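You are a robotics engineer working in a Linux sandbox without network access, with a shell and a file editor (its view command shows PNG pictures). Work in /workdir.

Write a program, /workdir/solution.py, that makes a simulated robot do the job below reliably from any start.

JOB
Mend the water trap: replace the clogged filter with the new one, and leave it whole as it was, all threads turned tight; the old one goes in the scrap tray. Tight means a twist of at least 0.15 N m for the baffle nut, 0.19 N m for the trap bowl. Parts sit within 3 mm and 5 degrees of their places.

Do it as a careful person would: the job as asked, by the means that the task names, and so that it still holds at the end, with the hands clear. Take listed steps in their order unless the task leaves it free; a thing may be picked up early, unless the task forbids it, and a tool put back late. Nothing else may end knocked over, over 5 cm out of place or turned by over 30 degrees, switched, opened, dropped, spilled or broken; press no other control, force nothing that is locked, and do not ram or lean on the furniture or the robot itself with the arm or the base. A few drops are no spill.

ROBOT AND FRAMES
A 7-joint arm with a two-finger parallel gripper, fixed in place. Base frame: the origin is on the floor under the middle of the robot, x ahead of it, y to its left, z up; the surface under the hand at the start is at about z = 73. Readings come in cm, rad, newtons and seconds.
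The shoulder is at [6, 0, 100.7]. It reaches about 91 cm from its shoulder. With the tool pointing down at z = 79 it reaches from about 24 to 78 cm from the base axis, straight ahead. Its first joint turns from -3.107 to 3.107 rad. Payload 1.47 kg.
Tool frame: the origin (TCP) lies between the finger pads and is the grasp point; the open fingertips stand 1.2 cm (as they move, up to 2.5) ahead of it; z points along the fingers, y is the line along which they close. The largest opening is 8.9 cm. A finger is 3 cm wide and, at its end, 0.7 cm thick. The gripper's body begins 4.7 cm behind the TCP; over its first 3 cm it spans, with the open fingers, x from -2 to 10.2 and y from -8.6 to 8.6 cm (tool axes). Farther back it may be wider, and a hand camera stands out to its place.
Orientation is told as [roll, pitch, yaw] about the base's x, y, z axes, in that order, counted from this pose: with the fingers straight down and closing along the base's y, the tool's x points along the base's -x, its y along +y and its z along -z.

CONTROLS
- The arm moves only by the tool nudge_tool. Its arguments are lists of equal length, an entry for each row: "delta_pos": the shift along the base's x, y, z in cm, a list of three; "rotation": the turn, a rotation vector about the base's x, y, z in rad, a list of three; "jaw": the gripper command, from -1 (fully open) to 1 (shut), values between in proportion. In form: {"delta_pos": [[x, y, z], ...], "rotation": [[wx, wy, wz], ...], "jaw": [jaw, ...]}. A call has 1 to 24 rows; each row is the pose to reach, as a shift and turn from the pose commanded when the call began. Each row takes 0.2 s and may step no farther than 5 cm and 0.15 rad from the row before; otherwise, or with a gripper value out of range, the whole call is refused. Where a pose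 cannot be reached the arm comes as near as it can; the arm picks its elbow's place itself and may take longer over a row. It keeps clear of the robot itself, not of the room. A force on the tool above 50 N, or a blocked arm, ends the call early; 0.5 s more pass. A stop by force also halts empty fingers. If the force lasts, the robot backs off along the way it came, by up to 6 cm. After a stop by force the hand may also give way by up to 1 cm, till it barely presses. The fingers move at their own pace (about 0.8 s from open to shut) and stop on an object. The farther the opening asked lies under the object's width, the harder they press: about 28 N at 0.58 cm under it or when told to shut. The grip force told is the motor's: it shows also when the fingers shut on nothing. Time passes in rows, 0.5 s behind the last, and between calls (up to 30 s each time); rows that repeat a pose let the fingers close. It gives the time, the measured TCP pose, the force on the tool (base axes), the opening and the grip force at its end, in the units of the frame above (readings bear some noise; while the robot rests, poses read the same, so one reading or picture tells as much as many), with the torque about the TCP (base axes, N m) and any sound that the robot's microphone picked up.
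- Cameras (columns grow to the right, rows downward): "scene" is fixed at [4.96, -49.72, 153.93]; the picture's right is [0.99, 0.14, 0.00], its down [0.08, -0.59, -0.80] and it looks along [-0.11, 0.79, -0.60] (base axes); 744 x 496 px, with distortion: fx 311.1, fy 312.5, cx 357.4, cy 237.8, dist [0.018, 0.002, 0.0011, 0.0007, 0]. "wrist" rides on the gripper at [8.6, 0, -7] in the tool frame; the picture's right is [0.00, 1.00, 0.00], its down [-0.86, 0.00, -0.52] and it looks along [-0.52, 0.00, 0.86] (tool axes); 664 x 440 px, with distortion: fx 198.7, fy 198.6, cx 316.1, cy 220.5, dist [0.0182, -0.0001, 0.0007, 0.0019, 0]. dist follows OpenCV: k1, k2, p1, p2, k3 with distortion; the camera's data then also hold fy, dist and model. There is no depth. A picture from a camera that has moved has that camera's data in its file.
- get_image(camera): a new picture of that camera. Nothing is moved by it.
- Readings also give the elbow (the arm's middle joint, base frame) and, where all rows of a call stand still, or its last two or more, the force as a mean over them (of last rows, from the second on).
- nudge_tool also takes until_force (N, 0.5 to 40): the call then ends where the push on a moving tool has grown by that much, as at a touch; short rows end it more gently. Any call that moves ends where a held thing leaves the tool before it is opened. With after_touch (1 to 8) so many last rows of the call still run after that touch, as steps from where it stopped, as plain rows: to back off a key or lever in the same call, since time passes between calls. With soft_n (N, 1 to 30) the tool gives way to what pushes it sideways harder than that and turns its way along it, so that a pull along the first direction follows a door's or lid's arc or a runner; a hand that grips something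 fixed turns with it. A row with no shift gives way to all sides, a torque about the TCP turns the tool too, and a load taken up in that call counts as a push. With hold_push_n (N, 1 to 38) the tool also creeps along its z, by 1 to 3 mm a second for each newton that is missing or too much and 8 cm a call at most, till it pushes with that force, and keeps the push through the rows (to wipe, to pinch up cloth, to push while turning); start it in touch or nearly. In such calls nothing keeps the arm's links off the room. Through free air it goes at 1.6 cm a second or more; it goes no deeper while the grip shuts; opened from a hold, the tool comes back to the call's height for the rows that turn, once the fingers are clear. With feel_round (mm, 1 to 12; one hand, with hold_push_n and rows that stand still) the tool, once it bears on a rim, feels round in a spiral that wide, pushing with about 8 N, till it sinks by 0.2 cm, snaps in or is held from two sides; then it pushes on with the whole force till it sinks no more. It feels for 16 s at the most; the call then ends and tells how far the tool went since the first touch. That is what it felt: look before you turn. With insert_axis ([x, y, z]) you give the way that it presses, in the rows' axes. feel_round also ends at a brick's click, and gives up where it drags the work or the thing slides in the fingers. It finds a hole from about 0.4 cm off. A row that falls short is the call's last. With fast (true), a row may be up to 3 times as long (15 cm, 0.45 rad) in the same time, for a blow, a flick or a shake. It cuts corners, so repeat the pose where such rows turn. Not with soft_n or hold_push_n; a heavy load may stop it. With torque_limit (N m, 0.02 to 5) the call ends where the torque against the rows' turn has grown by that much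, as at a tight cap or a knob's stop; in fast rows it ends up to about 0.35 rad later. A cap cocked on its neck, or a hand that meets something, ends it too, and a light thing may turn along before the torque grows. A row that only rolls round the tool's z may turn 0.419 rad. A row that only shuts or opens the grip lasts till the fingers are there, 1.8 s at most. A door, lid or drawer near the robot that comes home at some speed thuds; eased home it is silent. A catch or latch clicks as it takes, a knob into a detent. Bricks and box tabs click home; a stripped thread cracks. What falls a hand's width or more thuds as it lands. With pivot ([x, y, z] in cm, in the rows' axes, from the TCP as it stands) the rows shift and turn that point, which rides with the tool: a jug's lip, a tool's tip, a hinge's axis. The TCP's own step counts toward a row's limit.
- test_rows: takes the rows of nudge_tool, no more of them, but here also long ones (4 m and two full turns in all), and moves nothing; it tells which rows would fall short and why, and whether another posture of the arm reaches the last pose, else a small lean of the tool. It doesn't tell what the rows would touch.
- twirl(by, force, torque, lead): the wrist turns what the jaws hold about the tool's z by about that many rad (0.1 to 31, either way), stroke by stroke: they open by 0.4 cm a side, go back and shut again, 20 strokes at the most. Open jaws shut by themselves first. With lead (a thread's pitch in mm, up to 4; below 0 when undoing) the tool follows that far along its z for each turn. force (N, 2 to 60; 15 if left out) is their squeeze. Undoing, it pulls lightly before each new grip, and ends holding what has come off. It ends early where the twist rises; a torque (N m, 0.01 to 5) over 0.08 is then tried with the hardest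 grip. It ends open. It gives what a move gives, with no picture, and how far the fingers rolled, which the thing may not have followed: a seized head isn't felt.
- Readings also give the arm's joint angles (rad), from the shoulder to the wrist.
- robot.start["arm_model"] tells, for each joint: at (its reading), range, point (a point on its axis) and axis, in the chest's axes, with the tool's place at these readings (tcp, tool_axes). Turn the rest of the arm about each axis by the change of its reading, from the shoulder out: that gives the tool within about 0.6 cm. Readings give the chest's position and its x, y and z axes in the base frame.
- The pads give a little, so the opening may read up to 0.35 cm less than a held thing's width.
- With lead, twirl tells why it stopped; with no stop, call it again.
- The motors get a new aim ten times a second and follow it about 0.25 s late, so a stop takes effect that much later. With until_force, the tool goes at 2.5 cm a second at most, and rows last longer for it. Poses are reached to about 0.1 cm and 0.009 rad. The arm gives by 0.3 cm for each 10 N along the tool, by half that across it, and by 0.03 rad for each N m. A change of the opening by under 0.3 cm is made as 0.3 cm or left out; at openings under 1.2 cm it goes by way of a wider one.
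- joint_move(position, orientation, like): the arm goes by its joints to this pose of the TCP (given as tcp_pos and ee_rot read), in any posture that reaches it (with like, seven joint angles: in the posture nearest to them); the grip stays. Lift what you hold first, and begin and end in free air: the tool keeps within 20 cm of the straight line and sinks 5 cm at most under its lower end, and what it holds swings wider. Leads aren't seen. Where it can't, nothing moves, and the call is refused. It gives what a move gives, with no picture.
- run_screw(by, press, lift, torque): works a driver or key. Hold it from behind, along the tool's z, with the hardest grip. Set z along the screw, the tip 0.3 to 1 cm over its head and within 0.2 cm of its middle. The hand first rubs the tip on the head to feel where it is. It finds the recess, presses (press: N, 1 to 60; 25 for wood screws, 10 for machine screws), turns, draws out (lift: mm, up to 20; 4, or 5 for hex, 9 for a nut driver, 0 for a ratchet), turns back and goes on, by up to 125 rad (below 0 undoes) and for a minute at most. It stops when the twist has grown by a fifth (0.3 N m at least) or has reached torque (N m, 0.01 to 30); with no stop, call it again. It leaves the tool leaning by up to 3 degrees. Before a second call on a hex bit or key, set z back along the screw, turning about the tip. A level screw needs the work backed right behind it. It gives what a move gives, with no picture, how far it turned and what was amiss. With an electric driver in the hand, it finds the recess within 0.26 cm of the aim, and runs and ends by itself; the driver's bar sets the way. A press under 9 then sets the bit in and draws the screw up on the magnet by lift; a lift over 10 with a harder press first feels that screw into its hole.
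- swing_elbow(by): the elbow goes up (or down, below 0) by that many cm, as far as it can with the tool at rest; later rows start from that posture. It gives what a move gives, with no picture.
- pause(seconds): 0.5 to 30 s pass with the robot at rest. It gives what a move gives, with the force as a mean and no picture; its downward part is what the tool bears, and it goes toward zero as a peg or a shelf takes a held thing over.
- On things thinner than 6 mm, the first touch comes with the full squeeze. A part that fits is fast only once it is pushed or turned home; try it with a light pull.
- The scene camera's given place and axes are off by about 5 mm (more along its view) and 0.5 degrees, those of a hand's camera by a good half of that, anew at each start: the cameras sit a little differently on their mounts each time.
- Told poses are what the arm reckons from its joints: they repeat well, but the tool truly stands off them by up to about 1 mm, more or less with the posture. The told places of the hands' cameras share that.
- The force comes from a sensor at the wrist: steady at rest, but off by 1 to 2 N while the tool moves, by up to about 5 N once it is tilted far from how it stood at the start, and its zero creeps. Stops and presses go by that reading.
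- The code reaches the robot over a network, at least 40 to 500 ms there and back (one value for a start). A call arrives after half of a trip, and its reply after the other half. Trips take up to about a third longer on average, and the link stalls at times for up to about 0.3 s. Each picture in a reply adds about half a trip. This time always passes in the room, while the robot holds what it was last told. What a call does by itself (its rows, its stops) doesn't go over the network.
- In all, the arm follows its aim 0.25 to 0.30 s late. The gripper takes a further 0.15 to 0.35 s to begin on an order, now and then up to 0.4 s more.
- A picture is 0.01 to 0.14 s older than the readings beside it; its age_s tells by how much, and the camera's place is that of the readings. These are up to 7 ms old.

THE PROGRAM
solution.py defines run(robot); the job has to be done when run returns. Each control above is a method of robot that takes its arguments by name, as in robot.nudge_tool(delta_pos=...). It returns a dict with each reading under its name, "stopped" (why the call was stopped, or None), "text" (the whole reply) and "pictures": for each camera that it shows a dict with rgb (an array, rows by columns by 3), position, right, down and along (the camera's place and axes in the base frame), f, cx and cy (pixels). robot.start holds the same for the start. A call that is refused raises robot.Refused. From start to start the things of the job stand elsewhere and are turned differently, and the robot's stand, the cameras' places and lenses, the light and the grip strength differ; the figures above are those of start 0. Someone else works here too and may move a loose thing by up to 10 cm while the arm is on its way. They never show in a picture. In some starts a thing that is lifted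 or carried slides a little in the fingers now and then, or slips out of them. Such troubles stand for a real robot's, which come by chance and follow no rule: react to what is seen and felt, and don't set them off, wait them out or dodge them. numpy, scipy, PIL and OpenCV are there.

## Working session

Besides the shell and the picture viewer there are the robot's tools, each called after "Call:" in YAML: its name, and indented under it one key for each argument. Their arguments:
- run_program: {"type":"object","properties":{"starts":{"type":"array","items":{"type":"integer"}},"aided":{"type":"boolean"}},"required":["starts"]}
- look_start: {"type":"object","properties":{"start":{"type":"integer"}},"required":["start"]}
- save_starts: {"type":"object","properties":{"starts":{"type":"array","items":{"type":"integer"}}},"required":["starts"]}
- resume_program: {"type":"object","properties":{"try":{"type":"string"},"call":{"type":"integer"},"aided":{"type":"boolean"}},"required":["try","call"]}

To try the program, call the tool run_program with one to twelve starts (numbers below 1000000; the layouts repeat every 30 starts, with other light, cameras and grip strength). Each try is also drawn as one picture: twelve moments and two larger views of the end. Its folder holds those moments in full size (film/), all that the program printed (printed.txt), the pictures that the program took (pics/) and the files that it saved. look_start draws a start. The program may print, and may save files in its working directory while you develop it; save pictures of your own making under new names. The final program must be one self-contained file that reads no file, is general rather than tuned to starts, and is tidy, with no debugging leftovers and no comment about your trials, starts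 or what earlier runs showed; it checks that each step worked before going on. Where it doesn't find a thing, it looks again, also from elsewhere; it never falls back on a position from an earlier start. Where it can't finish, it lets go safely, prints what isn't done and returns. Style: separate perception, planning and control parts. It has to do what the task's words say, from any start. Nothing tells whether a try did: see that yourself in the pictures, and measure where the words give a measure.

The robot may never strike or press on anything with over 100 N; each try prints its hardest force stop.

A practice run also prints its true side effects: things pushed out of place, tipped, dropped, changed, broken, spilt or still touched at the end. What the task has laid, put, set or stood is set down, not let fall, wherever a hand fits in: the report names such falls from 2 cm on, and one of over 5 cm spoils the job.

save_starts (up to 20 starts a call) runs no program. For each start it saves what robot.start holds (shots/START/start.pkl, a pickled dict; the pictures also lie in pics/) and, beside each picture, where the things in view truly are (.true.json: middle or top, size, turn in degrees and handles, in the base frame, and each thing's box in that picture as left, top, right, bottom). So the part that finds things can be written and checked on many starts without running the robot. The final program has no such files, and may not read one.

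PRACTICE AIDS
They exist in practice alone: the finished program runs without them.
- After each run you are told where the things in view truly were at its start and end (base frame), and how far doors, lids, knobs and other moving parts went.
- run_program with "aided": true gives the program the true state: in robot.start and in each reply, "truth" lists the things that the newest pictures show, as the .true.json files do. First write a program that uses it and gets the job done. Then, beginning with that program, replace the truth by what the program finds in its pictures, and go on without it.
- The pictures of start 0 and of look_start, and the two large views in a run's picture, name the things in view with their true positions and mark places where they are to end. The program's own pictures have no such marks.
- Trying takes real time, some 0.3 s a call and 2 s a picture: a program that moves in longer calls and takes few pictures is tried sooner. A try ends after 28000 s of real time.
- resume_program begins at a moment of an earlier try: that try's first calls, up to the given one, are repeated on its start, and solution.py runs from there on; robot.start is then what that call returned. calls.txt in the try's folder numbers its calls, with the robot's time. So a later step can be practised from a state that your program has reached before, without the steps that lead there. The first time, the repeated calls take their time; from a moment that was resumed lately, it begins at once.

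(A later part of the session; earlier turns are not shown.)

```bash
cd /workdir; cat src/a_head.py src/d_ctrl.py
```

```text
"""Mend the water trap: take it apart, swap the filter, and put it together again.

Lengths are in cm, angles in rad, forces in N and twists in N m, all in the base frame.
The file has four parts: what is known of the things, perception, planning and control.
"""
from copy import copy
from dataclasses import dataclass, field, replace
from functools import cached_property, partial

import cv2
import numpy as np
from scipy.ndimage import distance_transform_edt
from scipy.optimize import least_squares
from scipy.spatial import cKDTree
from scipy.spatial.transform import Rotation

# ======================================================================================
# The things of the job
# ======================================================================================

TABLE = 73.0
UP = np.array([0.0, 0.0, 1.0])
QUARTER = np.pi / 2


@dataclass(frozen=True)
class Part:
    """A round part. Heights count from its foot, along its axis."""
    name: str
    profile: tuple   # (radius, height) of the circles that span its body
    rings: tuple     # (radius, height, side) of further edges; side 0 shows from both ends
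    colours: tuple
    height: float
    seat: float      # height of its foot over the table when it is fitted
    grasp: float     # height of the TCP over its foot when it is held
    width: float     # what the jaws close on
    pitch: float = 0.0
    turns: float = 0.0
    twist: float = 0.0   # the twist to turn it to, with a margin over what counts as tight
    droop: float = 0.0   # how far its top points down when it lies on its side
    ends: tuple = (1,)   # (1, -1) if it can stand on its top and looks different then
    reversible: bool = False
    brass: tuple = ()    # (radius, height) of circles on which it is brass-coloured

    @property
    def radius(self):
        return max(r for r, _ in self.profile)


GUARD = Part("bowl guard", ((2.8, 0.0), (2.8, 7.2)),
             ((2.8, 7.2, 1), (2.5, 7.2, 1), (2.8, 0.0, -1), (2.5, 0.0, -1)),
             ("blue",), height=7.2, seat=4.4, grasp=6.0, width=5.6)
BOWL = Part("trap bowl", ((2.4, 0.0), (2.4, 6.8), (2.1, 7.6), (1.4, 8.2)),
            ((2.2, 0.5, 0), (0.5, 8.25, 1), (0.5, 9.1, 1), (0.3, 9.6, 1)),
            ("glass", "grime", "black"), height=9.6, seat=5.0, grasp=5.6, width=4.8,
            pitch=0.2, turns=3.0, twist=0.28, brass=((0.25, 8.7), (0.25, 9.0)))
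NUT = Part("baffle nut", ((1.6, 0.0), (1.6, 0.25), (1.25, 1.5)), ((0.28, 1.5, 1),),
           ("black",), height=1.5, seat=9.6, grasp=2.95, width=2.4,
           pitch=0.1, turns=5.0, twist=0.25, droop=0.27, ends=(1, -1))
NEW_FILTER = Part("new filter", ((1.3, 0.0), (1.3, 3.4)),
                  ((1.3, 3.4, 1), (0.6, 3.4, 1), (1.3, 0.0, -1), (0.6, 0.0, -1)),
                  ("white", "brass"), height=3.4, seat=6.2, grasp=3.9, width=2.6,
                  reversible=True, brass=((1.25, 0.9), (1.25, 1.7), (1.25, 2.5)))
OLD_FILTER = replace(NEW_FILTER, name="clogged filter", colours=("black", "glass", "grime", "rust"), brass=())

SLOTS = 6   # in the guard's wall
# The bare trap as blocks (depth, width, height): cradle, rails, ports, body, collar and stem.
TRAP_BLOCKS = ((10.2, 9.6, 1.0), (8.4, 7.2, 2.0), (1.4, 10.4, 3.4), (5.8, 5.8, 4.4), (4.0, 4.0, 6.0),
               (1.0, 1.0, 8.0), (1.0, 1.0, 10.1))
TRAY_SIZE = (10.0, 8.0, 2.2)
TRAY_FLOOR = 0.4
LEAFLET_SIZE = (42.0, 13.5, 26.5)   # width, how far its top leans back, height


@dataclass
class Pose:
    """Where a round part is: its middle and the way from its foot to its top."""
    centre: np.ndarray
    axis: np.ndarray = field(default_factory=UP.copy)
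    score: float = 0.0
    spin: float = 0.0   # of the guard: the way that one of its slots faces

    @property
    def quarters(self):
        """0 if it is upright, 1 if it lies on its side and 2 if it stands on its top."""
        return round(np.arccos(np.clip(self.axis[2], -1, 1)) / QUARTER)


def unit(vector):
    return vector / np.linalg.norm(vector, axis=-1, keepdims=True)


def heading(angle):
    return np.array([np.cos(angle), np.sin(angle), 0.0])


def direction(vector):
    return np.arctan2(vector[1], vector[0])


def wrapped(angle, period=2 * np.pi):
    return (angle + period / 2) % period - period / 2


def circles(part, pose, spec, count):
    """Points on the part's circles (radius, height, ...), as an array [circle, point, xyz]."""
    first = unit(np.cross(pose.axis, [1.0, 0.0, 0.0] if abs(pose.axis[2]) > 0.7 else UP))
    angles = np.linspace(0, 2 * np.pi, count, endpoint=False)[:, None]
    round_ = np.cos(angles) * first + np.sin(angles) * np.cross(pose.axis, first)
    return np.array([pose.centre + (h - part.height / 2) * pose.axis + r * round_
                     for r, h, *_ in spec]).reshape(-1, count, 3)


def resting(part, xy, floor=TABLE, axis=UP):
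    """The pose of a part that stands or lies on a floor."""
    depth = max(r * np.hypot(*axis[:2]) + (part.height / 2 - h) * axis[2] for r, h in part.profile)
    return Pose(np.array([xy[0], xy[1], floor + depth]), axis)


@dataclass
class Board:
    """Where a thing with straight edges stands: a point on the table and its turn."""
    xy: np.ndarray
    yaw: float
    score: float = 0.0

    def world(self, local):
        return Rotation.from_euler("z", self.yaw).apply(local) + [*self.xy, TABLE]

    def local(self, xy):
        return (xy - self.xy) @ Rotation.from_euler("z", self.yaw).as_matrix()[:2, :2]

    def covers(self, size, xy, margin=0.0):
        return np.all(np.abs(self.local(xy)) < np.divide(size[:2], 2) + margin, axis=-1)

    def rim(self, size):
        """Points round the top of a block of this size."""
        ring = np.array([heading(angle) for angle in np.arange(0, 2 * np.pi, 0.06)])
        return self.world((ring / np.abs(ring).max(1, keepdims=True) / 2 + UP) * size)


# ======================================================================================
# Control
# ======================================================================================

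STILL = (np.zeros(3), np.zeros(3))   # a row that neither shifts nor turns


class Arm:
    """Moves the hand, keeps its readings, and notices a blocked move or a lost part."""

    def __init__(self, robot):
        self.robot = robot
        self.camera = Camera()
        self.hand = Hand(np.zeros(3), 0.0)
        self.asked = FULL_OPENING
        self.hold = None
        self.heard = ""
        self.note(robot.start)

    def note(self, reply):
        _, pitch, yaw = reply["ee_rot"]
        yaw = self.hand.yaw + wrapped(yaw - self.hand.yaw)
        self.hand = Hand(np.array(reply["tcp_pos"], float), yaw, -pitch)
        self.rotation = Rotation.from_euler("xyz", reply["ee_rot"])
        self.opening = reply["opening"]
        self.force = np.array(reply.get("mean force", reply["ft_force"]), float)
        self.twist = reply["moment"][2]
        self.stopped = reply["stopped"] or ""
        self.heard += "".join(line for line in reply["text"].splitlines() if line.startswith("heard"))

    def order(self, rows):
        return {"delta_pos": [np.asarray(shift, float).tolist() for shift, _ in rows],
                "rotation": [np.asarray(turn, float).tolist() for _, turn in rows],
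                "jaw": [float(np.clip(1 - 2 * self.asked / FULL_OPENING, -1, 1))] * len(rows)}

    def row(self, hand, share=1.0):
        """The row that leads to a pose and takes out this share of the hand's sideways lean."""
        lean = Rotation.from_rotvec(share * (self.hand.rotation * self.rotation.inv()).as_rotvec())
        turn = (hand.rotation * self.hand.rotation.inv() * lean).as_rotvec()
        if turn[2] * (hand.yaw - self.hand.yaw) < -1:   # more than half a turn
            turn -= 2 * np.pi * unit(turn)
        return hand.xyz - self.hand.xyz, turn

    def can_follow(self, corners):
        """Ask the robot whether its joints allow the straight ways through these poses."""
        legs = zip([self.hand] + corners, corners)
        rows = [self.row(start.toward(end, share)) for start, end in legs
                for share in np.linspace(0, 1, 2 + int(abs(end.yaw - start.yaw) / 0.6))[1:]]
        return "would fall short" not in self.robot.test_rows(**self.order(rows))

    def send(self, rows, **limits):
        """Run rows of (shift, turn) with the present jaw order. True if a limit ended them."""
        self.note(self.robot.nudge_tool(**self.order(rows), **limits))
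        if self.hold and ("left the tool" in self.stopped or self.opening < 0.4 * self.hold.part.width):
            part, self.hold = self.hold.part, None
            raise Trouble(f"the {part.name} slipped out of the fingers")
        if "blocked" in self.stopped or ("passed its limit" in self.stopped and "until_force" not in limits):
            raise Trouble("the hand met something")
        return bool(self.stopped)

    def move(self, goal, step=3.0, touch=None):
        """Go straight to a pose; with touch, only until so much force is met. True if it was."""
        while True:
            start = self.hand
            turn = np.hypot(goal.yaw - start.yaw, goal.tilt - start.tilt)
            count = int(max(np.linalg.norm(goal.xyz - start.xyz) / step, turn / 0.12)) + 1
            shares = [(i + 1) / count for i in range(count)]
            if not touch:
                shares.insert(-1, 1 - 0.25 / count)
            rows = [self.row(start.toward(goal, share), share) for share in shares[:24]]
            touched = self.send(rows, **({"until_force": touch} if touch else {}))
            if touched or len(shares) <= 24:
                return touched
            if np.linalg.norm(self.hand.xyz - start.xyz) < 0.1 and abs(self.hand.yaw - start.yaw) < 0.1:
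                raise Trouble("the arm does not get on")

    def settle(self, goal):
        """Go to a pose in free air, and take out what the joints fall short by."""
        for _ in range(3):
            if np.linalg.norm(goal.xyz - self.hand.xyz) < 0.06 and abs(goal.yaw - self.hand.yaw) < 0.02:
                break
            self.move(goal)
        if np.linalg.norm(goal.xyz - self.hand.xyz) > 0.4:
            raise Trouble("the hand cannot get there")

    def nudge(self, shift):
        self.send([(shift, np.zeros(3))] * 3)

    def roll(self, angle, rise, step, then=None, **limits):
        """Turn about the upright and rise as a thread does; then, if asked, shift and hold still."""
        count = int(abs(angle) / step) + 1
        rows = [(rise * (i + 1) / count * UP, angle * (i + 1) / count * UP) for i in range(count)]
        if then is not None:
            rows += [((rise + then) * UP, angle * UP)] * 4
        return self.send(rows, **limits)

    def jaws(self, opening):
        self.hold = None
        self.asked = opening
        self.send([STILL] * 2)

    def rest(self, seconds=0.5):
        self.note(self.robot.pause(seconds=seconds))

    def unfold(self, goal, bearing):
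        """Go by the joints to a pose, in the posture that leaves the last joint its full travel."""
        like = np.array([bearing, 0.0, 0.0, 1.8, 0.0, 1.3, bearing - goal.yaw - np.pi])
        reply = self.robot.joint_move(position=goal.xyz.tolist(), orientation=[0.0, 0.0, float(goal.yaw)],
                                      like=like.tolist())
        self.hand = goal
        self.note(reply)

    def view(self, reply):
        return View(reply["pictures"]["wrist"], self.camera, hand_blocks(self.hand, self.opening, self.hold))

    def look(self):
        return self.view(self.robot.get_image(camera="wrist"))
```

```bash
cd /workdir; cat src/e_job.py
```

```text
class Repair:
    """The steps of the job. Each looks or feels whether it worked before the next begins."""

    SURE = 0.45   # the least score at which a part counts as seen
    TRIES = 5

    def __init__(self, robot):
        self.arm = Arm(robot)
        start = robot.start
        self.bench = Bench(np.add(start["chest position"], start["arm_model"]["point"][1]))
        self.first_views = [View(start["pictures"]["scene"], Camera()), self.arm.view(start)]
        self.as_found = {}    # how each part was seen to sit before it was taken off
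        self.fallen = set()   # the parts that came to rest without being set down

    def steps(self):
        yield "find the trap, the tray and the new filter", self.survey
        for part in (GUARD, BOWL, NUT):
            yield f"take off the {part.name}", partial(self.persist, self.park, part)
        yield "put the clogged filter in the scrap tray", partial(self.persist, self.scrap, OLD_FILTER)
        for part in (NEW_FILTER, NUT, BOWL, GUARD):
            yield f"fit the {part.name}", partial(self.persist, self.refit, part)
        yield "check the scrap tray", partial(self.persist, self.scrap, OLD_FILTER)

    def persist(self, step, part):
        """Do a step with a part; if it goes wrong, free the hand, find the part and begin again."""
        for attempt in range(self.TRIES):
            try:
                if attempt:
                    self.recover(part)
                return step(part)
            except Trouble as trouble:
                print(f"trouble: {trouble}")
        raise Trouble(f"giving up on the {part.name}")

    def recover(self, part):
        arm, bench = self.arm, self.bench
        if arm.hold:
            return self.empty_hand()
        near = arm.hand.xyz
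        arm.jaws(open_for(part))
        arm.rest(2.0)
        self.rise()
        bench.forget(part)
        if self.is_on_trap(part, self.sight_on_trap(part)):
            return bench.mark_fitted(part)
        self.fallen.add(part)
        self.find(part, [self.look_from(bench.lookout(near, TABLE + 22))])

    # ---- getting about ----

    def over_trap(self, turn=QUARTER, z=TRAVEL):
        """The hand over the trap, turned by so much from having its camera toward the robot."""
        return Hand(np.array([*self.bench.trap, z]), self.bench.bearing(self.bench.trap) - turn)

    def way_to(self, goal):
        return self.bench.way(self.arm.hand, goal, self.arm.opening, self.arm.hold)

    def travel(self, goal):
        for corner in self.way_to(goal):
            if np.linalg.norm(corner.xyz - self.arm.hand.xyz) + abs(corner.yaw - self.arm.hand.yaw) > 0.2:
                self.arm.move(corner)

    def first_in_reach(self, ways):
        """The first of these ways whose pose of the hand the joints can get to from here, or None."""
        return next((way for way in ways[:30]
                     if self.arm.can_follow(self.way_to(way[0].shifted(8 * UP)) + [way[0]])), None)

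    def rise(self):
        """Draw the empty hand straight up, clear of what it was round."""
        hand = self.arm.hand
        goal = hand.at_least(TRAVEL if self.bench.reachable(hand.at_least(TRAVEL)) else TRAVEL - 2)
        if goal.xyz[2] > hand.xyz[2] + 0.2:
            self.arm.move(goal)

    # ---- finding things ----

    def look_from(self, hand):
        self.travel(hand)
        return self.arm.look()

    def looks(self, views):
        """The views at hand and then, one by one, views that between them show the whole table."""
        yield views
        for shift, turn in (((-20, 0), 0.4), ((-6, 0), 2.9), ((-18, 24), 0.4), ((-22, -24), 0.4),
                            ((0, 16), 2.2), ((-34, 0), 0.4)):
            yield [self.look_from(self.bench.lookout(self.bench.trap + shift, TABLE + 29, turn))]

    def survey(self):
        arm, bench = self.arm, self.bench
        seats = np.where(np.abs(GRID[..., 0] - 61) < 31, TABLE + GUARD.seat, np.nan)
        guess = search(self.first_views, GUARD, seats)
        for y in ([np.clip(guess.centre[1], -25, 35)] if guess else []) + [12.0, -15.0, 35.0]:
            bearing = bench.bearing((46, y))
            arm.unfold(Hand(np.array([46, y, TABLE + 32]), bearing - 0.4), bearing)
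            views = [arm.look()]
            arm.move(Hand(np.array([56, y, TABLE + 29]), bearing - 0.3, 0.15))
            views.append(arm.look())
            bench.leaflet = find_leaflet(views)
            guard = search(views, GUARD, seats)
            if guard and guard.score > self.SURE and self.measure_trap(guard.centre[:2], views):
                break
            arm.move(arm.hand.at_height(TABLE + 22).shifted(-8 * heading(bearing)))
        else:
            raise Trouble("the trap is nowhere to be seen")
        bench.leaflet = find_leaflet(views[:2]) or find_leaflet(views)
        bench.bare = bare_table(views)
        self.find_tray(views[:2])
        self.find(NEW_FILTER, views)

    def measure_trap(self, xy, views):
        """Look at the guard closely with three turns of the hand. True if it is the real one."""
        bench = self.bench
        bench.cradle = Board(xy, 0.0)
        bench.mark_fitted(GUARD)
        bench.mark_fitted(BOWL)
        for turn in (0.6, 0.6 + STROKE / 2, 0.6 + STROKE):
            views.append(self.look_from(self.over_trap(turn).shifted(-2.5 * heading(bench.bearing(xy)))))
        guard = calibrate(views[-3:], GUARD, bench.seated(GUARD))
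        if guard.score < self.SURE:
            self.arm.camera.mount[:] = 0
            return False
        bench.cradle = find_cradle(views, guard.centre[:2])
        for part in (GUARD, BOWL, NUT, OLD_FILTER):
            bench.mark_fitted(part)
        return True

    def find_tray(self, views):
        for views in self.looks(views):
            tray = find_tray(views)
            if tray:
                self.bench.tray = tray
                return
        raise Trouble("the scrap tray is nowhere to be seen")

    def find(self, part, views):
        """Search for a loose part, and look closely from two sides at whatever seems to be it."""
        bench = self.bench
        bench.forget(part)
        floors, screens = bench.floors(part), bench.screens(part)
        for views in self.looks(views):
            for _ in range(2):
                hint = search([view.without(screens) for view in views], part, floors)
                if not hint or hint.score < 0.6 * self.SURE:
                    break
                self.rise()
                xy = hint.centre[:2]
                close = [self.look_from(bench.lookout(xy, TRAVEL, turn)).without(screens)
                         for turn in (0.9, 2.4)]
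                pose = search(close, part, np.where(distance(xy) < 5, floors, np.nan))
                if pose and pose.score > self.SURE:
                    bench.poses[part] = pose
                    return
                floors[distance(xy) < 3] = np.nan
            self.rise()
        raise Trouble(f"the {part.name} is nowhere to be seen")

    def sight(self, part):
        """Measure a loose part anew, from elsewhere if need be. True if it is about as it was."""
        bench = self.bench
        view, old = self.arm.look(), bench.poses[part]
        xy = old.centre[:2]
        bench.poses[part] = pose = identify([view], part, postures(part, xy, bench.floor(xy)), old)
        if pose.score < self.SURE or not alike(part, pose, old):
            self.find(part, [view])
        return alike(part, bench.poses[part], old)

    def sight_on_trap(self, part):
        """The pose on the trap's axis that best explains a view from above."""
        view = self.look_from(self.over_trap())
        pose = fit(view, part, self.bench.seated(part, 0.2), 0.5, UP[None])
        return replace(pose, spin=slots(view, pose, GUARD.height / 2)[1]) if part is GUARD else pose

    def is_on_trap(self, part, pose):
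        return pose.score > (0.6 * self.as_found[part].score if part in self.as_found else self.SURE)

    # ---- taking and setting down ----

    def descend(self, hand):
        """Bring the open fingers down round a part."""
        if self.arm.move(hand, step=0.5, touch=6):
            raise Trouble("the fingers met something on the way down")
        self.arm.settle(hand)

    def close_on(self, part):
        self.arm.jaws(0.0)
        if not part.width - 0.4 < self.arm.opening < 2 * part.radius + 0.4:
            raise Trouble(f"the jaws did not close on the {part.name}")

    def get(self, part):
        """Have the part upright in a straight hand, wherever and however it rests."""
        if part in self.bench.fitted:
            return self.take_off(part)
        for _ in range(self.TRIES + 1):
            self.make_room(part)
            self.pick_up(part)
            if not self.arm.hold.tilt:
                return
            self.put_aside()
        raise Trouble(f"the {part.name} does not stand up")

    def way_to_take(self, part):
        """The best way (hand, hold) to take a loose part, or None."""
        return self.first_in_reach(self.bench.grasps(part))

    def make_room(self, part):
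        """Move away the loose parts that leave the hand no room to take this one."""
        for other in self.bench.neighbours(part):
            if not self.way_to_take(part) and self.way_to_take(other):
                self.persist(self.move_away, other)

    def move_away(self, part):
        self.pick_up(part)
        self.put_aside()

    def approach(self, hand, hold):
        """Come down over a loose part by stages, measuring it at each.

        Gives the pose in which to take it, or None if it has moved.
        """
        part, lean = hold.part, hand.tilt - hold.tilt
        top = skin(part, self.bench.poses[part])[:, 2].max()
        for gap in (4.4, 1.4):
            self.travel(fingers_over(hand, self.arm.opening, top + gap))
            if not self.sight(part):
                return None
            hand = self.bench.aim(hold, self.bench.poses[part], hand.yaw, lean)
        self.travel(fingers_over(hand, self.arm.opening, top + gap))
        return hand

    def pick_up(self, part):
        arm, bench = self.arm, self.bench
        arm.jaws(open_for(part))
        for _ in range(self.TRIES):
            way = self.way_to_take(part)
            if not way:
                raise Trouble(f"there is no room to take the {part.name}")
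            hand = self.approach(*way)
            if hand:
                break
        else:
            raise Trouble(f"the {part.name} does not stay put")
        self.descend(hand)
        self.close_on(part)
        pose = bench.poses.pop(part)
        arm.hold = Hold(part, arm.hand.local(pose.centre) * [1, 0, 1], way[1].tilt, pose.spin - arm.hand.yaw)

    def put_down(self, hand, pose):
        """Lower the held part to a pose until it bears, let go, and see how it rests."""
        arm, bench = self.arm, self.bench
        part = arm.hold.part
        self.travel(hand.shifted(4 * UP))
        touched = arm.move(hand.shifted(-1.2 * UP), step=0.3, touch=3)
        if not touched or arm.hand.xyz[2] > hand.xyz[2] + 1.8:
            raise Trouble(f"the {part.name} did not come to rest where it should")
        arm.jaws(open_for(part))
        bench.poses[part] = pose
        self.fallen.discard(part)
        arm.move(fingers_over(hand, arm.opening, skin(part, pose)[:, 2].max() + 4))
        self.sight(part)

    def put_aside(self):
        """Set the held part down at a place that is seen to be bare."""
        arm, bench = self.arm, self.bench
        for _ in range(self.TRIES):
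            xy = bench.free_spot(50 if arm.hold.tilt else 62)
            way = self.first_in_reach(bench.placings(arm.hold, xy))
            if way and is_bare(self.look_from(way[0].shifted(10 * UP)), xy, arm.hold.part.radius + 1.5):
                return self.put_down(*way)
            bench.bare = np.minimum(bench.bare, distance(xy))
        raise Trouble("there is no free place on the table")

    def empty_hand(self):
        if np.linalg.norm(self.arm.hold.pose(self.arm.hand).centre[:2] - self.bench.trap) < 1.5:
            self.lift_off()
        self.put_aside()

    def park(self, part):
        if part in self.bench.fitted:
            self.take_off(part)
            self.put_aside()

    def scrap(self, part):
        """Set the part down in the tray, unless it has been set down there already."""
        bench = self.bench
        if part not in bench.fitted and self.scrapped(part):
            if part not in self.fallen or not self.way_to_take(part):
                return
        self.get(part)
        for _ in range(self.TRIES):
            was = bench.tray.xy
            above = bench.lookout(was, TABLE + 15)
            self.find_tray([self.look_from(above.shifted(4 * heading(above.yaw)))])
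            if np.linalg.norm(bench.tray.xy - was) < 2:
                break
        way = self.first_in_reach(bench.placings(self.arm.hold, bench.tray.xy))
        if not way:
            raise Trouble("there is no room for the hand at the scrap tray")
        self.put_down(*way)
        if not self.scrapped(part):
            raise Trouble(f"the {part.name} is not in the tray")

    def scrapped(self, part):
        """Look whether the part is in the tray."""
        bench = self.bench
        self.find_tray([self.look_from(bench.lookout(bench.poses[part].centre, TABLE + 17))])
        self.sight(part)
        return bench.tray.covers(TRAY_SIZE, bench.poses[part].centre[:2], -0.8)

    # ---- taking the trap apart ----

    def take_off(self, part):
        arm, bench = self.arm, self.bench
        pose = self.sight_on_trap(part)
        raised = max(pose.centre[2] - self.as_found.setdefault(part, pose).centre[2], 0.0)
        arm.jaws(open_for(part))
        hand = self.over_trap(0.6 + STROKE if part.pitch else QUARTER, TABLE + part.seat + part.grasp)
        arm.settle(hand.at_height(TRAVEL - 1))
        self.descend(hand.shifted(raised * UP))
        self.close_on(part)
        if part.pitch:
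            self.unscrew(part, hand)
        if part is GUARD:
            self.unsnap(hand)
        bench.forget(part)
        arm.hold = replace(usual_hold(part), spin=pose.spin - arm.hand.yaw)
        self.lift_off()

    def regrip(self, part, hand):
        """Let go of a part on the trap, bring the hand back to a pose, and take hold again."""
        arm = self.arm
        arm.jaws(open_for(part))
        arm.roll(hand.yaw - arm.hand.yaw, 0.0, 0.4)
        arm.move(hand)
        self.close_on(part)

    def unsnap(self, hand):
        """Pull the guard out of its catch. That cocks it, so set it back loosely for a new hold."""
        rises = (*np.linspace(0.25, 2.0, 8), 2.0, 2.0, 1.5, 1.0, 0.5)
        self.arm.send([(rise * UP, np.zeros(3)) for rise in rises], until_force=30)
        self.regrip(GUARD, hand.shifted(0.2 * UP))

    def held_by_thread(self, zero):
        """After a slight pull: if it met no force, pull a little farther to be sure. Then ease off."""
        for pulled in (0.35, 0.8):
            if self.arm.force[2] - zero[2] < -2.5:
                self.arm.nudge(-pulled * UP)
                return True
            if pulled < 0.8:
                self.arm.nudge(0.45 * UP)
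        return False

    def unscrew(self, part, hand):
        arm = self.arm
        lead = STROKE * part.pitch / (2 * np.pi)
        for stroke in range(int((part.turns + 3) * 2 * np.pi / STROKE)):
            if stroke:
                self.regrip(part, hand.shifted(min(stroke * lead, part.turns * part.pitch) * UP))
            zero = arm.force
            arm.roll(STROKE, lead, 0.3, then=0.35)
            if not self.held_by_thread(zero):
                return
        raise Trouble(f"the {part.name} does not come off its thread")

    def lift_off(self):
        """Draw the held part up off the trap, working it loose wherever it snaps in or binds."""
        arm = self.arm
        part, zero = arm.hold.part, arm.force
        high, low = self.bench.above_trap(arm.hold, arm.hand.yaw)
        for _ in range(8):
            if not arm.move(arm.hand.at_least(low.xyz[2]), step=0.5, touch=4):
                return self.travel(high) if high is low else arm.move(high, step=1.5)
            if not self.work_loose(zero, 38 if part is GUARD else 15):
                break
        arm.hold = None
        raise Trouble(f"the {part.name} does not come off")

    def work_loose(self, zero, most):
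        """Pull harder by steps, up to a force, giving way sideways. True once the part follows."""
        arm = self.arm
        z = arm.hand.xyz[2]
        for step in range(1, 12):
            arm.nudge(np.clip(0.015 * (arm.force - zero) * [1, 1, 0], -0.15, 0.15) + 0.25 * UP)
            pull = zero[2] - arm.force[2]
            if pull < 3 and arm.hand.xyz[2] > z + 0.4:
                return True
            if pull > most:
                break
        arm.nudge((z - arm.hand.xyz[2] + 0.25 * step) * -UP)
        return False

    # ---- putting it together ----

    def refit(self, part):
        arm, bench = self.arm, self.bench
        self.get(part)
        self.lower_onto_trap(part)
        if part.pitch:
            self.start_thread(part)
        bench.mark_fitted(part)
        if part.pitch:
            self.screw_tight(part)
        arm.jaws(open_for(part))
        self.rise()
        if part is GUARD:
            self.snap_home()
        pose, was = self.sight_on_trap(part), self.as_found.get(part, bench.seated(part))
        if not self.is_on_trap(part, pose) or pose.centre[2] > was.centre[2] + 0.45:
            raise Trouble(f"the {part.name} does not sit as it should")

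    def lower_onto_trap(self, part):
        arm, bench = self.arm, self.bench
        yaw = self.over_trap(0.6 if part.pitch else QUARTER).yaw
        if part is GUARD:
            yaw += wrapped(self.as_found[GUARD].spin - arm.hold.spin - yaw, 2 * np.pi / SLOTS)
        hand = arm.hold.hand_for(bench.seated(part, part.turns * part.pitch).centre, yaw)
        high, low = bench.above_trap(arm.hold, yaw)
        self.travel(high)
        if high is not low:
            arm.move(low, step=0.5, touch=5)
        arm.settle(low)
        if part.pitch and not arm.move(hand.shifted(0.9 * UP), step=0.3, touch=4):
            arm.settle(hand.shifted(0.9 * UP))
        for attempt in range(3):
            if attempt:
                arm.send([STILL] * 4, hold_push_n=8, feel_round=4, insert_axis=[0, 0, -1])
            goal = arm.hand if attempt else hand
            arm.move(goal.at_height(hand.xyz[2] - 0.8), step=0.2 if part.pitch else 0.3, touch=4)
            if arm.hand.xyz[2] < hand.xyz[2] + 1.4:
                return
        raise Trouble(f"the {part.name} does not go onto the trap")

    def start_thread(self, part):
        """Press the part lightly onto its thread, turn it one stroke, and try it with a pull."""
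        arm = self.arm
        start = arm.hand
        for _ in range(3):
            zero = arm.force
            arm.nudge(-0.2 * UP)
            arm.roll(-STROKE, 0.2 - STROKE * part.pitch / (2 * np.pi), 0.13, then=0.35, torque_limit=0.16)
            if self.held_by_thread(zero):
                return
            arm.settle(start.shifted(0.5 * UP))
            arm.move(start.shifted(-0.8 * UP), step=0.15, touch=3)
        raise Trouble(f"the {part.name} does not take its thread")

    def screw_tight(self, part):
        arm = self.arm
        hand = self.over_trap(0.6, TABLE + part.seat + part.grasp)
        lead = STROKE * part.pitch / (2 * np.pi)
        for stroke in range(1, int((part.turns + 3) * 2 * np.pi / STROKE)):
            self.regrip(part, hand.shifted(max(part.turns * part.pitch - stroke * lead, 0) * UP))
            zero = arm.twist
            if arm.roll(-STROKE, -lead, 0.13, torque_limit=0.16):
                if (stroke + 1) * STROKE < (part.turns - 1) * 2 * np.pi:
                    raise Trouble(f"the {part.name} binds before it is home")
                if self.tighten(part, zero):
                    return
        raise Trouble(f"the {part.name} does not get tight")

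    def tighten(self, part, zero):
        """Turn on by small steps, reading the twist at rest. True once it is enough."""
        arm = self.arm
        for step in range(14):
            arm.roll(-0.04, 0.0, 0.1, then=0.0)
            twists = []
            for _ in range(3):
                arm.rest()
                twists.append(arm.twist - zero)
            if np.median(twists) > part.twist:
                return True
            if step > 3 and max(twists) < 0.08:
                break
        return False

    def snap_home(self):
        """Press the guard's rim down with the fingertips until it snaps in."""
        arm = self.arm
        arm.heard = ""
        for narrower in (0.4, 0.3, 0.5):
            arm.jaws(GUARD.width - narrower)
            rim = self.over_trap(z=TABLE + GUARD.seat + GUARD.height + fingertip(arm.opening))
            arm.settle(rim.shifted(1.5 * UP))
            zero = arm.force
            arm.move(rim.shifted(-0.6 * UP), step=0.15, touch=2)
            for _ in range(14):
                slid_off = arm.hand.xyz[2] < rim.xyz[2] - 0.8
                if "snap" in arm.heard or slid_off or arm.force[2] - zero[2] > 40:
                    break
                arm.nudge(-0.3 * UP)
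            if slid_off:
                arm.jaws(open_for(GUARD))
            arm.move(arm.hand.at_height(TRAVEL))
            if "snap" in arm.heard:
                return
            arm.jaws(open_for(GUARD))
        raise Trouble("the guard does not snap in")

    def stand_clear(self):
        """Set down what is still held, and take the open hand away from the things."""
        arm = self.arm
        if arm.hold:
            self.empty_hand()
        arm.jaws(max(arm.opening + 1.5, 7.0))
        self.rise()
        arm.move(arm.hand.shifted(5 * UP - 10 * heading(self.bench.bearing(arm.hand.xyz))))


def run(robot):
    repair = Repair(robot)
    steps = list(repair.steps())
    try:
        while steps:
            steps[0][1]()
            print("done:", steps.pop(0)[0])
    except (Trouble, robot.Refused) as trouble:
        print(f"stopped: {trouble}. Not done: " + "; ".join(name for name, _ in steps))
    try:
        repair.stand_clear()
    except (Trouble, robot.Refused) as trouble:
        print(f"could not stand clear: {trouble}")
```

```bash
cd /workdir; cat src/c_plan.py; cat dev/spy.py dev/e10.py dev/drop.py
```

```text
# ======================================================================================
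# Planning
# ======================================================================================

FULL_OPENING = 8.9
TRAVEL = TABLE + 18.4    # at this height of the TCP the fingers pass over the whole trap
STROKE = 0.75 * np.pi    # a multiple of the nut's eighth, so that the jaws meet its flats again
PAD = 1.3                # how far ahead of the TCP the fingers take a part
STEEPEST = (0.62 - QUARTER, 0.62)   # tilts at which the hand's body and camera just clear the table
FLIP = np.array([-1.0, 1.0, -1.0])


class Trouble(Exception):
    """A step did not work."""


@dataclass(frozen=True)
class Hand:
    """A pose of the tool. A positive tilt swings the fingers away from the camera's side."""
    xyz: np.ndarray
    yaw: float
    tilt: float = 0.0

    @cached_property
    def rotation(self):
        return Rotation.from_euler("xyz", [0.0, -self.tilt, self.yaw])

    def world(self, local):
        return self.rotation.apply(np.asarray(local) * FLIP) + self.xyz

    def local(self, points):
        return self.rotation.inv().apply(points - self.xyz) * FLIP

    def shifted(self, shift):
        return replace(self, xyz=self.xyz + shift)

    def at_height(self, z):
        return self.shifted((z - self.xyz[2]) * UP)

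    def at_least(self, z):
        return self.at_height(max(z, self.xyz[2]))

    def toward(self, other, share):
        return Hand(self.xyz + share * (other.xyz - self.xyz), self.yaw + share * (other.yaw - self.yaw),
                    self.tilt + share * (other.tilt - self.tilt))


def leaning(yaw, lean):
    """The axis of a part that is tilted with the hand."""
    return np.cos(lean) * UP - np.sin(lean) * heading(yaw)


@dataclass(frozen=True)
class Hold:
    """How a part sits in the jaws: its middle in the tool frame, and the tilt that has it upright."""
    part: Part
    centre: np.ndarray
    tilt: float = 0.0
    spin: float = 0.0

    def pose(self, hand):
        return Pose(hand.world(self.centre), leaning(hand.yaw, hand.tilt - self.tilt))

    def hand_for(self, centre, yaw, lean=0.0):
        hand = Hand(np.zeros(3), yaw, self.tilt + lean)
        return hand.shifted(centre - hand.world(self.centre))

    @property
    def least_lean(self):
        """The posture nearest to upright in which the part can be set down from this hold."""
        leans = (0.0, QUARTER, -QUARTER, np.pi, -np.pi)
        return next(lean for lean in leans if STEEPEST[0] - 0.03 < self.tilt + lean < STEEPEST[1] + 0.03)


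def usual_hold(part, tilt=0.0, lean=0.0, slide=0.0):
    """The hold of a hand at this tilt on a part at this lean: on its axis, toward its upper end."""
    hand = Hand(np.zeros(3), 0.0, tilt)
    along = (part.grasp - PAD - part.height / 2 + slide) * (-1 if abs(lean) > 2 else 1)
    return Hold(part, hand.local(hand.world([0, 0, PAD]) - along * leaning(0.0, lean)), tilt - lean)


def open_for(part):
    return part.width + 1.6


def fingertip(opening):
    """How far the fingertips stand ahead of the TCP."""
    return np.interp(opening, [0, 2.6, 4.8, 5.6, 7.0, 8.9], [2.38, 2.47, 2.28, 2.16, 1.83, 1.22])


def fingers_over(hand, opening, z):
    """The pose, raised if need be to keep the fingers above a height."""
    return hand.at_least(z + fingertip(opening) * np.cos(hand.tilt) + 1.5 * abs(np.sin(hand.tilt)))


def hand_balls(opening):
    """Balls (x, y, z, radius) in the tool frame that enclose the hand."""
    half, tip = opening / 2, fingertip(opening)
    side = [(x, half + 0.35, tip - back, 0.4) for x in (-1.15, -0.4, 0.4, 1.15) for back in (0.35, 1.1)]
    side += [(x, half + 0.7, tip - back, 0.8) for x in (-0.8, 0.8) for back in (2.0, 3.0, 4.0)]
    side += [(0, half + 2.0, tip - 5.5, 1.7), (0, half / 2 + 4.6, -6.2, 1.9),
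             (0, 1.2, -6.8, 2.1), (0, 3.8, -6.8, 2.1), (0, 2.5, -9.5, 3.5), (0, 1.5, -13, 4.3)]
    middle = [(0, 0, -18, 5.0), (0, 0, -24, 6.0), (9.4, 0, -8.2, 2.3), (6.5, 0, -10.5, 1.3),
              (-5, 0, -12, 2.6)]
    return np.vstack([side, np.multiply(side, [1, -1, 1, 1]), middle])


def hand_blocks(hand, opening, hold=None):
    """The corners of the blocks that hide part of the hand camera's picture."""
    half, tip = opening / 2, fingertip(opening) + 0.2
    blocks = [[(x, y, z) for y in (-7, 7) for x, z in ((-2.2, -4.5), (2.2, -4.5), (3.5, -7))]]
    for side in (-1, 1):
        finger = ((half - 0.15, tip), (half + 1.1, tip), (half - 0.15, tip - 4), (half + 2.0, tip - 4))
        knuckle = ((half, tip - 3.6), (half + 2.4, tip - 3.6), (min(half, 1.5), -5), (half + 4.5, -5))
        blocks += [[(x, side * y, z) for x in (-1.7, 1.7) for y, z in corners]
                   for corners in (finger, knuckle)]
    if hold:
        blocks.append(hold.centre + 1.25 * (hand.local(skin(hold.part, hold.pose(hand))) - hold.centre))
    return [hand.world(block) for block in blocks]


def skin(part, pose, margin=0.0):
    """Points all over a part, or so far out from its sides."""
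    radii, heights = np.transpose(part.profile + ((0.0, part.height + 1e-3),))
    levels = np.linspace(0, part.height, 9)
    radii = np.maximum(np.interp(levels, heights, radii) + margin, 0.0)
    return circles(part, pose, zip(radii, levels), 24).reshape(-1, 3)


def solid(part, pose, margin):
    """Points all through a part, taken as solid and as larger by a margin."""
    return np.vstack([skin(part, pose, out) for out in np.arange(margin, -part.radius, -0.8)])


class Bench:
    """What is known of the table and the things on it, and where the hand can go."""

    def __init__(self, shoulder):
        self.shoulder = shoulder
        self.cradle = None
        self.tray = None
        self.leaflet = None
        self.bare = np.zeros(GRID.shape[:2])
        self.poses = {}      # the parts whose place is known and that are not in the hand
        self.fitted = set()  # those of them that sit on the trap

    @property
    def trap(self):
        """The place of the trap's axis."""
        return self.cradle.xy

    def seated(self, part, above=0.0):
        return resting(part, self.trap, TABLE + part.seat + above)

    def mark_fitted(self, part):
        self.poses[part] = self.seated(part)
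        self.fitted.add(part)

    def forget(self, part):
        self.poses.pop(part, None)
        self.fitted.discard(part)

    def top_of_trap(self):
        return TABLE + max([TRAP_BLOCKS[-1][2]] + [part.seat + part.height for part in self.fitted])

    def floor(self, xy):
        return TABLE + TRAY_FLOOR * self.tray.covers(TRAY_SIZE, xy)

    def floors(self, part):
        """For each cell, how high this part would rest there; NaN where it cannot be."""
        allowed = (distance(self.shoulder) < 88) & (GRID[..., 0] > 21)
        allowed &= ~self.cradle.covers(TRAP_BLOCKS[0], GRID, 0.5)
        for other, pose in self.poses.items():
            allowed &= (distance(pose.centre) > other.radius + 0.5) | (other is part)
        if self.leaflet:
            back, along = np.moveaxis(self.leaflet.local(GRID), -1, 0)
            allowed &= (back < 0) | (np.abs(along) > LEAFLET_SIZE[0] / 2 - 1)
        return np.where(allowed, self.floor(GRID), np.nan)

    def neighbours(self, part):
        """The other loose parts that may be in the way of a hand that takes this one, nearest first."""
        gaps = {other: np.linalg.norm(pose.centre - self.poses[part].centre) for other, pose in self.poses.items()
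                if other is not part and other not in self.fitted}
        return sorted((other for other in gaps if gaps[other] < 13), key=gaps.get)

    def free_spot(self, reach):
        """A bare place near the trap and within this reach, with room all round it for the hand."""
        others = [pose.centre for pose in self.poses.values()] + [self.trap, self.tray.xy]
        room = np.min([distance(xy) for xy in others] + [self.bare + 5], axis=0)
        out = distance(self.shoulder)
        cost = distance(self.trap) + 0.3 * out + 8 * np.maximum(14.5 - room, 0)
        cost[(out < 30) | (out > reach) | (self.bare < 4)] = np.inf
        if np.isinf(cost.min()):
            raise Trouble("there is no free place on the table")
        return GRID[np.unravel_index(np.argmin(cost), cost.shape)]

    # ---- reach and room ----

    def bearing(self, xy):
        return direction(np.subtract(xy[:2], self.shoulder[:2]))

    def yaws(self, xy):
        """The turns of the hand that the last joint allows over a place."""
        return self.bearing(xy) - np.arange(1, 19, 0.5) * np.pi / 10

    def wrist(self, hand):
        flange = hand.world([0, 0, -24.7])
        along, out = unit(hand.xyz - flange), flange - self.shoulder
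        return flange - 7.6 * unit(out - (out @ along) * along)

    def reachable(self, hand):
        return (np.linalg.norm(self.wrist(hand) - self.shoulder) < 64.3
                and np.linalg.norm((hand.xyz - self.shoulder)[:2]) > 17)

    def things(self, but=None, margin=0.0):
        """Points on each of the things that stand on the table, but one part."""
        things = [np.vstack([self.cradle.rim(block) for block in TRAP_BLOCKS])]
        things += [solid(part, pose, 0.0 if part in self.fitted else margin)
                   for part, pose in self.poses.items() if part is not but]
        if self.tray:
            things += [self.tray.rim(TRAY_SIZE), self.tray.rim(TRAY_SIZE) - 1.2 * UP]
        if self.leaflet:
            width, lean, height = LEAFLET_SIZE
            things.append(self.leaflet.world([(up * lean, y, up * height) for up in np.linspace(0, 1, 30)
                                              for y in np.arange(-width / 2 - 1, width / 2 + 3.1)]))
        return things

    def screens(self, part):
        """What stands higher than a loose part, and so hides it or may be mistaken for it."""
        tops = [points[points[:, 2] > TABLE + max(part.height, 3.0)] for points in self.things(but=part)]
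        return [points for points in tops if len(points)]

    def obstacles(self, but=None):
        return cKDTree(np.vstack(self.things(but, margin=0.6)))

    def room(self, obstacles, hands, opening, hold=None):
        """The least gap between the things and the hand, with its wrist and load, at these poses."""
        balls = hand_balls(opening)
        if hold:
            load = hands[0].local(skin(hold.part, hold.pose(hands[0])))
            balls = np.vstack([balls, np.pad(load[::3], ((0, 0), (0, 1)))])
        centres = np.array([np.vstack([hand.world(balls[:, :3]), self.wrist(hand)]) for hand in hands])
        radii = np.append(balls[:, 3], 6.5)
        gaps = obstacles.query(centres, distance_upper_bound=10)[0] - radii
        return min(gaps.min(), (centres[..., 2] - TABLE - radii)[:, radii > 1].min())

    def ease(self, obstacles, hand, opening):
        """How much room to spare the hand has in coming down to a pose; 0 if it cannot."""
        if not (self.reachable(hand) and self.reachable(hand.at_least(TRAVEL - 2))):
            return 0.0
        room = self.room(obstacles, [hand.shifted(up * UP) for up in (0, 1.5, 4, 8)], opening)
        return np.sqrt(np.clip(room, 0, 1.5))

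    def way(self, start, goal, opening, hold):
        """The corners of a clear way between two poses: up as far as needed, across, and down."""
        span = (np.linalg.norm((goal.xyz - start.xyz)[:2]) + 8 * abs(goal.yaw - start.yaw)
                + 12 * abs(goal.tilt - start.tilt))
        if span < 1:
            return [goal]
        obstacles = self.obstacles()
        for z in np.arange(min(start.xyz[2], goal.xyz[2]), TABLE + 36, 0.4):
            first, last = start.at_least(z), goal.at_least(z)
            across = [first.toward(last, share) for share in np.linspace(0, 1, 2 + int(span))]
            if self.room(obstacles, across, opening, hold) > 1.6:
                return [first, last, goal]
        raise Trouble("there is no clear way across the table")

    def lookout(self, xy, z, turn=0.4):
        """A pose at about this height from which the camera has a place in full view."""
        bearing = self.bearing(xy)
        hand = Hand(np.array([xy[0], xy[1], z]), bearing - turn)
        if np.linalg.norm((hand.xyz - self.shoulder)[:2]) < 30:
            return hand.shifted(10 * heading(bearing))
        obstacles = self.obstacles()
        for _ in range(40):
            if self.reachable(hand) and self.room(obstacles, [hand], FULL_OPENING) > 2:
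                break
            hand = hand.shifted(-heading(bearing))
        return hand

    # ---- taking and setting down ----

    def aim(self, hold, pose, yaw, lean):
        """The hand's pose for a hold on a resting part, with the fingers just clear of the floor."""
        if pose.quarters == 1:
            yaw += wrapped(direction(pose.axis) - yaw, np.pi)
        hand = hold.hand_for(pose.centre, yaw, lean)
        return fingers_over(hand, hold.part.width, self.floor(pose.centre[:2]) + 0.25)

    def grasps(self, part):
        """Ways (hand, hold) to take a loose part, first those that get it most nearly upright."""
        pose, obstacles = self.poses[part], self.obstacles(but=part)
        liked = self.bearing(pose.centre) - QUARTER
        if pose.quarters == 1:
            ways = [(direction(-side * pose.axis), end * side * QUARTER)
                    for side in (1, -1) for end in ((1, -1) if part.reversible else (1,))]
            ways = [(liked - QUARTER + wrapped(yaw - liked + QUARTER), lean, slide) for yaw, lean in ways
                    for slide in ((0.0,) if part is NUT else (0.0, 0.9))]
        else:
            leans = (-np.pi, np.pi) if pose.quarters else (0.0,)
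            ways = [(yaw, lean, 0.0) for yaw in self.yaws(pose.centre) for lean in leans]
        rated = []
        for yaw, lean, slide in ways:
            for tilt in (*np.arange(-5, 6) / 10, *STEEPEST):
                hold = usual_hold(part, tilt, lean, slide)
                hand = self.aim(hold, pose, yaw, lean)
                ease = self.ease(obstacles, hand, open_for(part))
                cost = 3 * abs(hold.least_lean) + 2 * (abs(tilt) + slide - ease) + 0.15 * abs(yaw - liked)
                if ease:
                    rated.append((cost, hand, hold))
        return [way[1:] for way in sorted(rated, key=lambda way: way[0])]

    def placings(self, hold, xy):
        """Ways (hand, pose) to set the held part down, which leave room to take it up again."""
        part, lean, obstacles = hold.part, hold.least_lean, self.obstacles()
        again = usual_hold(part, STEEPEST[lean > 0] if lean else 0.0, lean)
        rated = []
        for yaw in self.yaws(xy):
            pose = resting(part, xy, self.floor(xy), leaning(yaw, lean))
            hands = [self.aim(each, pose, yaw, lean) for each in (hold, again)]
            ease = min(self.ease(obstacles, hand, open_for(part)) for hand in hands)
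            if ease:
                rated.append((0.15 * abs(yaw - self.bearing(xy) + QUARTER) - 2 * ease, hands[0], pose))
        return [way[1:] for way in sorted(rated, key=lambda way: way[0])]

    def above_trap(self, hold, yaw):
        """The held part just clear over the trap, and as near below that as is in reach."""
        high = hold.hand_for(resting(hold.part, self.trap, self.top_of_trap() + 1.8).centre, yaw)
        aside = high
        while not self.reachable(aside):
            aside = aside.shifted(-0.1 * heading(self.bearing(self.trap)))
        return aside, high if aside is high else high.shifted(-3.4 * UP)



# ---------------- dev harness ----------------
import pickle, builtins, time, functools, traceback
_LOG=open('log.txt','w'); _pr=builtins.print; _S=dict(clock=0,T={},off=None,n=0,tag=[],notes=[])
def log(*a): _pr(f"{_S['clock']:6.1f}",*a,file=_LOG,flush=True)
def alert(*a): log('##',*a); _S['notes'].append(f"{_S['clock']:.0f} "+' '.join(map(str,a)))
def print(*a):
    (log if str(a[0]).startswith('done') else alert)(*a); _S['lastprint']=' '.join(map(str,a))
np.set_printoptions(precision=2,suppress=True,linewidth=200)
class Spy:
    def __init__(s,r): s.r=r; s.start=r.start; s.Refused=r.Refused; s.last=r.start; s.watch(r.start)
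    def watch(s,l):
        rep=_S.get('rep'); held=rep and rep.arm.hold and rep.arm.hold.part.name
        for t in l.get('truth') or []:
            if 'centre' not in t: continue
            n=t['name']; c=np.array(t['centre']); o=_S['T'].get(n); _S['T'][n]=t
            if n==held and 'tcp_pos' in s.last:
                off=Rotation.from_euler('xyz',s.last['ee_rot']).inv().apply(c-s.last['tcp_pos'])
                if _S['off'] is None: log('  in hand',n,off,t['tilt']); _S['off']=off
                elif np.linalg.norm(off-_S['off'])>0.22: alert('slide',n,off-_S['off'],'tilt',t['tilt'],'tcp',s.last['tcp_pos']); _S['off']=off
            elif o is not None and (np.linalg.norm((c-o['centre'])[:2])>0.35 or abs(t['tilt']-o['tilt'])>5): alert('MOVED',n,o['centre'],'->',t['centre'],'tilt',t['tilt'],'tcp',s.last['tcp_pos'],_S['tag'][-1:])
        if not held: _S['off']=None
    def __getattr__(s,name):
        f=getattr(s.r,name)
        def call(**kw):
            l=f(**kw); _S['calls']=_S.get('calls',0)+1
            if 'tcp_pos' in l:
                s.last=l; _S['clock']=l['clock']
                ex=[x for x in l['text'].split('\n') if not x.startswith(('clock','tcp','ee_','ft_','moment','opening','gripper_','elbow','chest','joint','mean f','stopped in','stops so'))]
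                k={a:b for a,b in kw.items() if a not in('delta_pos','rotation','jaw')}
                log('    ',_S['calls'],name[:5],len(kw.get('jaw',[])),k or '',l['tcp_pos'],l['ee_rot'][1:],'F',l.get('mean force',l['ft_force']),'M',l['moment'][2],'o',l['opening'],'q7',l['joint angles'][6],(l['stopped'] or '')[8:60],ex or '')
                if 'passed its' in (l['stopped'] or '') or any('reach' in x for x in ex) or 'feel_round' in kw: alert(_S['tag'][-1:],l['stopped'],ex)
            elif name=='test_rows' and 'short' in l['text']: log('    ',_S['calls'],l['text'])
            s.watch(l)
            if name=='get_image':
                _S['n']+=1; rep=_S['rep']
                pickle.dump(dict(pic=l['pictures'][kw['camera']],truth=l.get('truth'),mount=rep.arm.camera.mount.copy(),table=rep.arm.camera.table.copy(),hold=rep.arm.hold and (rep.arm.hold.part.name,rep.arm.hold.centre,rep.arm.hold.tilt),last={k:v for k,v in s.last.items() if k not in('pictures','truth','arm_model')}),open(f"{_S['n']:03d}_{'-'.join(_S['tag'][-2:])}.pkl",'wb'))
            return l
        return call
def _trace(cls,name):
    f=getattr(cls,name)
    @functools.wraps(f)
    def g(self,*a,**k):
        part=a[0] if a and isinstance(a[0],Part) else None
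        _S['tag'].append(name+('.'+part.name.replace(' ','') if part else '')); log('>'*len(_S['tag']),_S['tag'][-1],'call',_S.get('calls',0))
        try: r=f(self,*a,**k)
        finally: _S['tag'].pop()
        if name in('sight','find') and part in self.bench.poses:
            p=self.bench.poses[part]; t=_S['T'].get(part.name); log('   =',name,r,p.centre,p.axis,round(p.score,2),'err',t and p.centre-t['centre'])
        elif name=='survey':
            b=self.bench; t=_S['T']; log('   = trap',b.trap,'mount',self.arm.camera.mount,b.tray,b.leaflet,{n:(v['centre'],v['yaw']) for n,v in t.items()})
        elif name=='find_tray': log('   =',self.bench.tray,_S['T'].get('scrap tray'))
        elif r is not None: log('   =',name,r)
        return r
    setattr(cls,name,g)
for _n in [n for n,f in vars(Repair).items() if callable(f) and n not in('__init__','steps','persist','over_trap','travel','looks','look_from','way_to','way_to_take','first_in_reach','is_on_trap','held_by_thread','close_on','regrip','rise','descend')]: _trace(Repair,_n)
_init=Repair.__init__
def _i(self,robot): _init(self,robot); _S['rep']=self
Repair.__init__=_i
_run=run
def run(robot):
    t=time.process_time()
    try: _run(Spy(robot))
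    except Exception: alert(traceback.format_exc()[-700:])
    for n in _S['notes'][:9]: _pr(n[:260])
    _pr('END',_S.get('lastprint','')[:40],_S['clock'],'calls',_S.get('calls'),'cpu',round(time.process_time()-t))

def _exp(robot):
    r=Repair(robot); r.find=lambda *a:None; r.survey()
    for c in range(8):
        try:
            r.take_off(GUARD); r.lower_onto_trap(GUARD); r.bench.mark_fitted(GUARD); r.arm.jaws(7.2); r.rise()
            log('OPEN',c); r.snap_home(); log('ENDSNAP')
        except Trouble as t: print('trouble',t); log('ENDSNAP'); r.arm.jaws(7.2); r.rise(); r.bench.mark_fitted(GUARD)
_run=_exp
def alert(*a): log('##',*a)

# ---- dev: let go of carried parts on purpose, to exercise the recovery ----
_send=Arm.send
def _dsend(self,rows,**limits):
    if 'rng' not in _S:
        _S['rng']=rng=np.random.default_rng(int(self.robot.start['pictures']['scene']['rgb'].sum()))
        names=[p.name for p in DROPPED]
        _S['drops']={n:(1 if 'filter' in n else rng.integers(1,3)) for n in rng.choice(names,NDROP,replace=False)}
    rng=_S['rng']
    if self.hold and not limits and len(rows)>=4 and np.linalg.norm(np.asarray(rows[-1][0])[:2])>6:
        n=self.hold.part.name
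        if n in _S['drops']:
            _S['drops'][n]-=1
            if _S['drops'][n]==0:
                k=int(rng.integers(1,len(rows)-1)); o=self.order(rows)
                o['jaw']=[1.0]*max(k-2,0)+[float(1-2*(self.hold.part.width+1.2)/FULL_OPENING)]*(len(rows)-max(k-2,0))
                r=self.robot.nudge_tool(**o); self.note(r); alert('DROP',n,'at',r['tcp_pos'],r['stopped'] and r['stopped'][8:50])
                self.note(self.robot.nudge_tool(**self.order([STILL]*2)))
                return _send(self,[STILL],**limits)
    return _send(self,rows,**limits)
Arm.send=_dsend
NDROP=2; DROPPED=(BOWL,NUT,OLD_FILTER)
```

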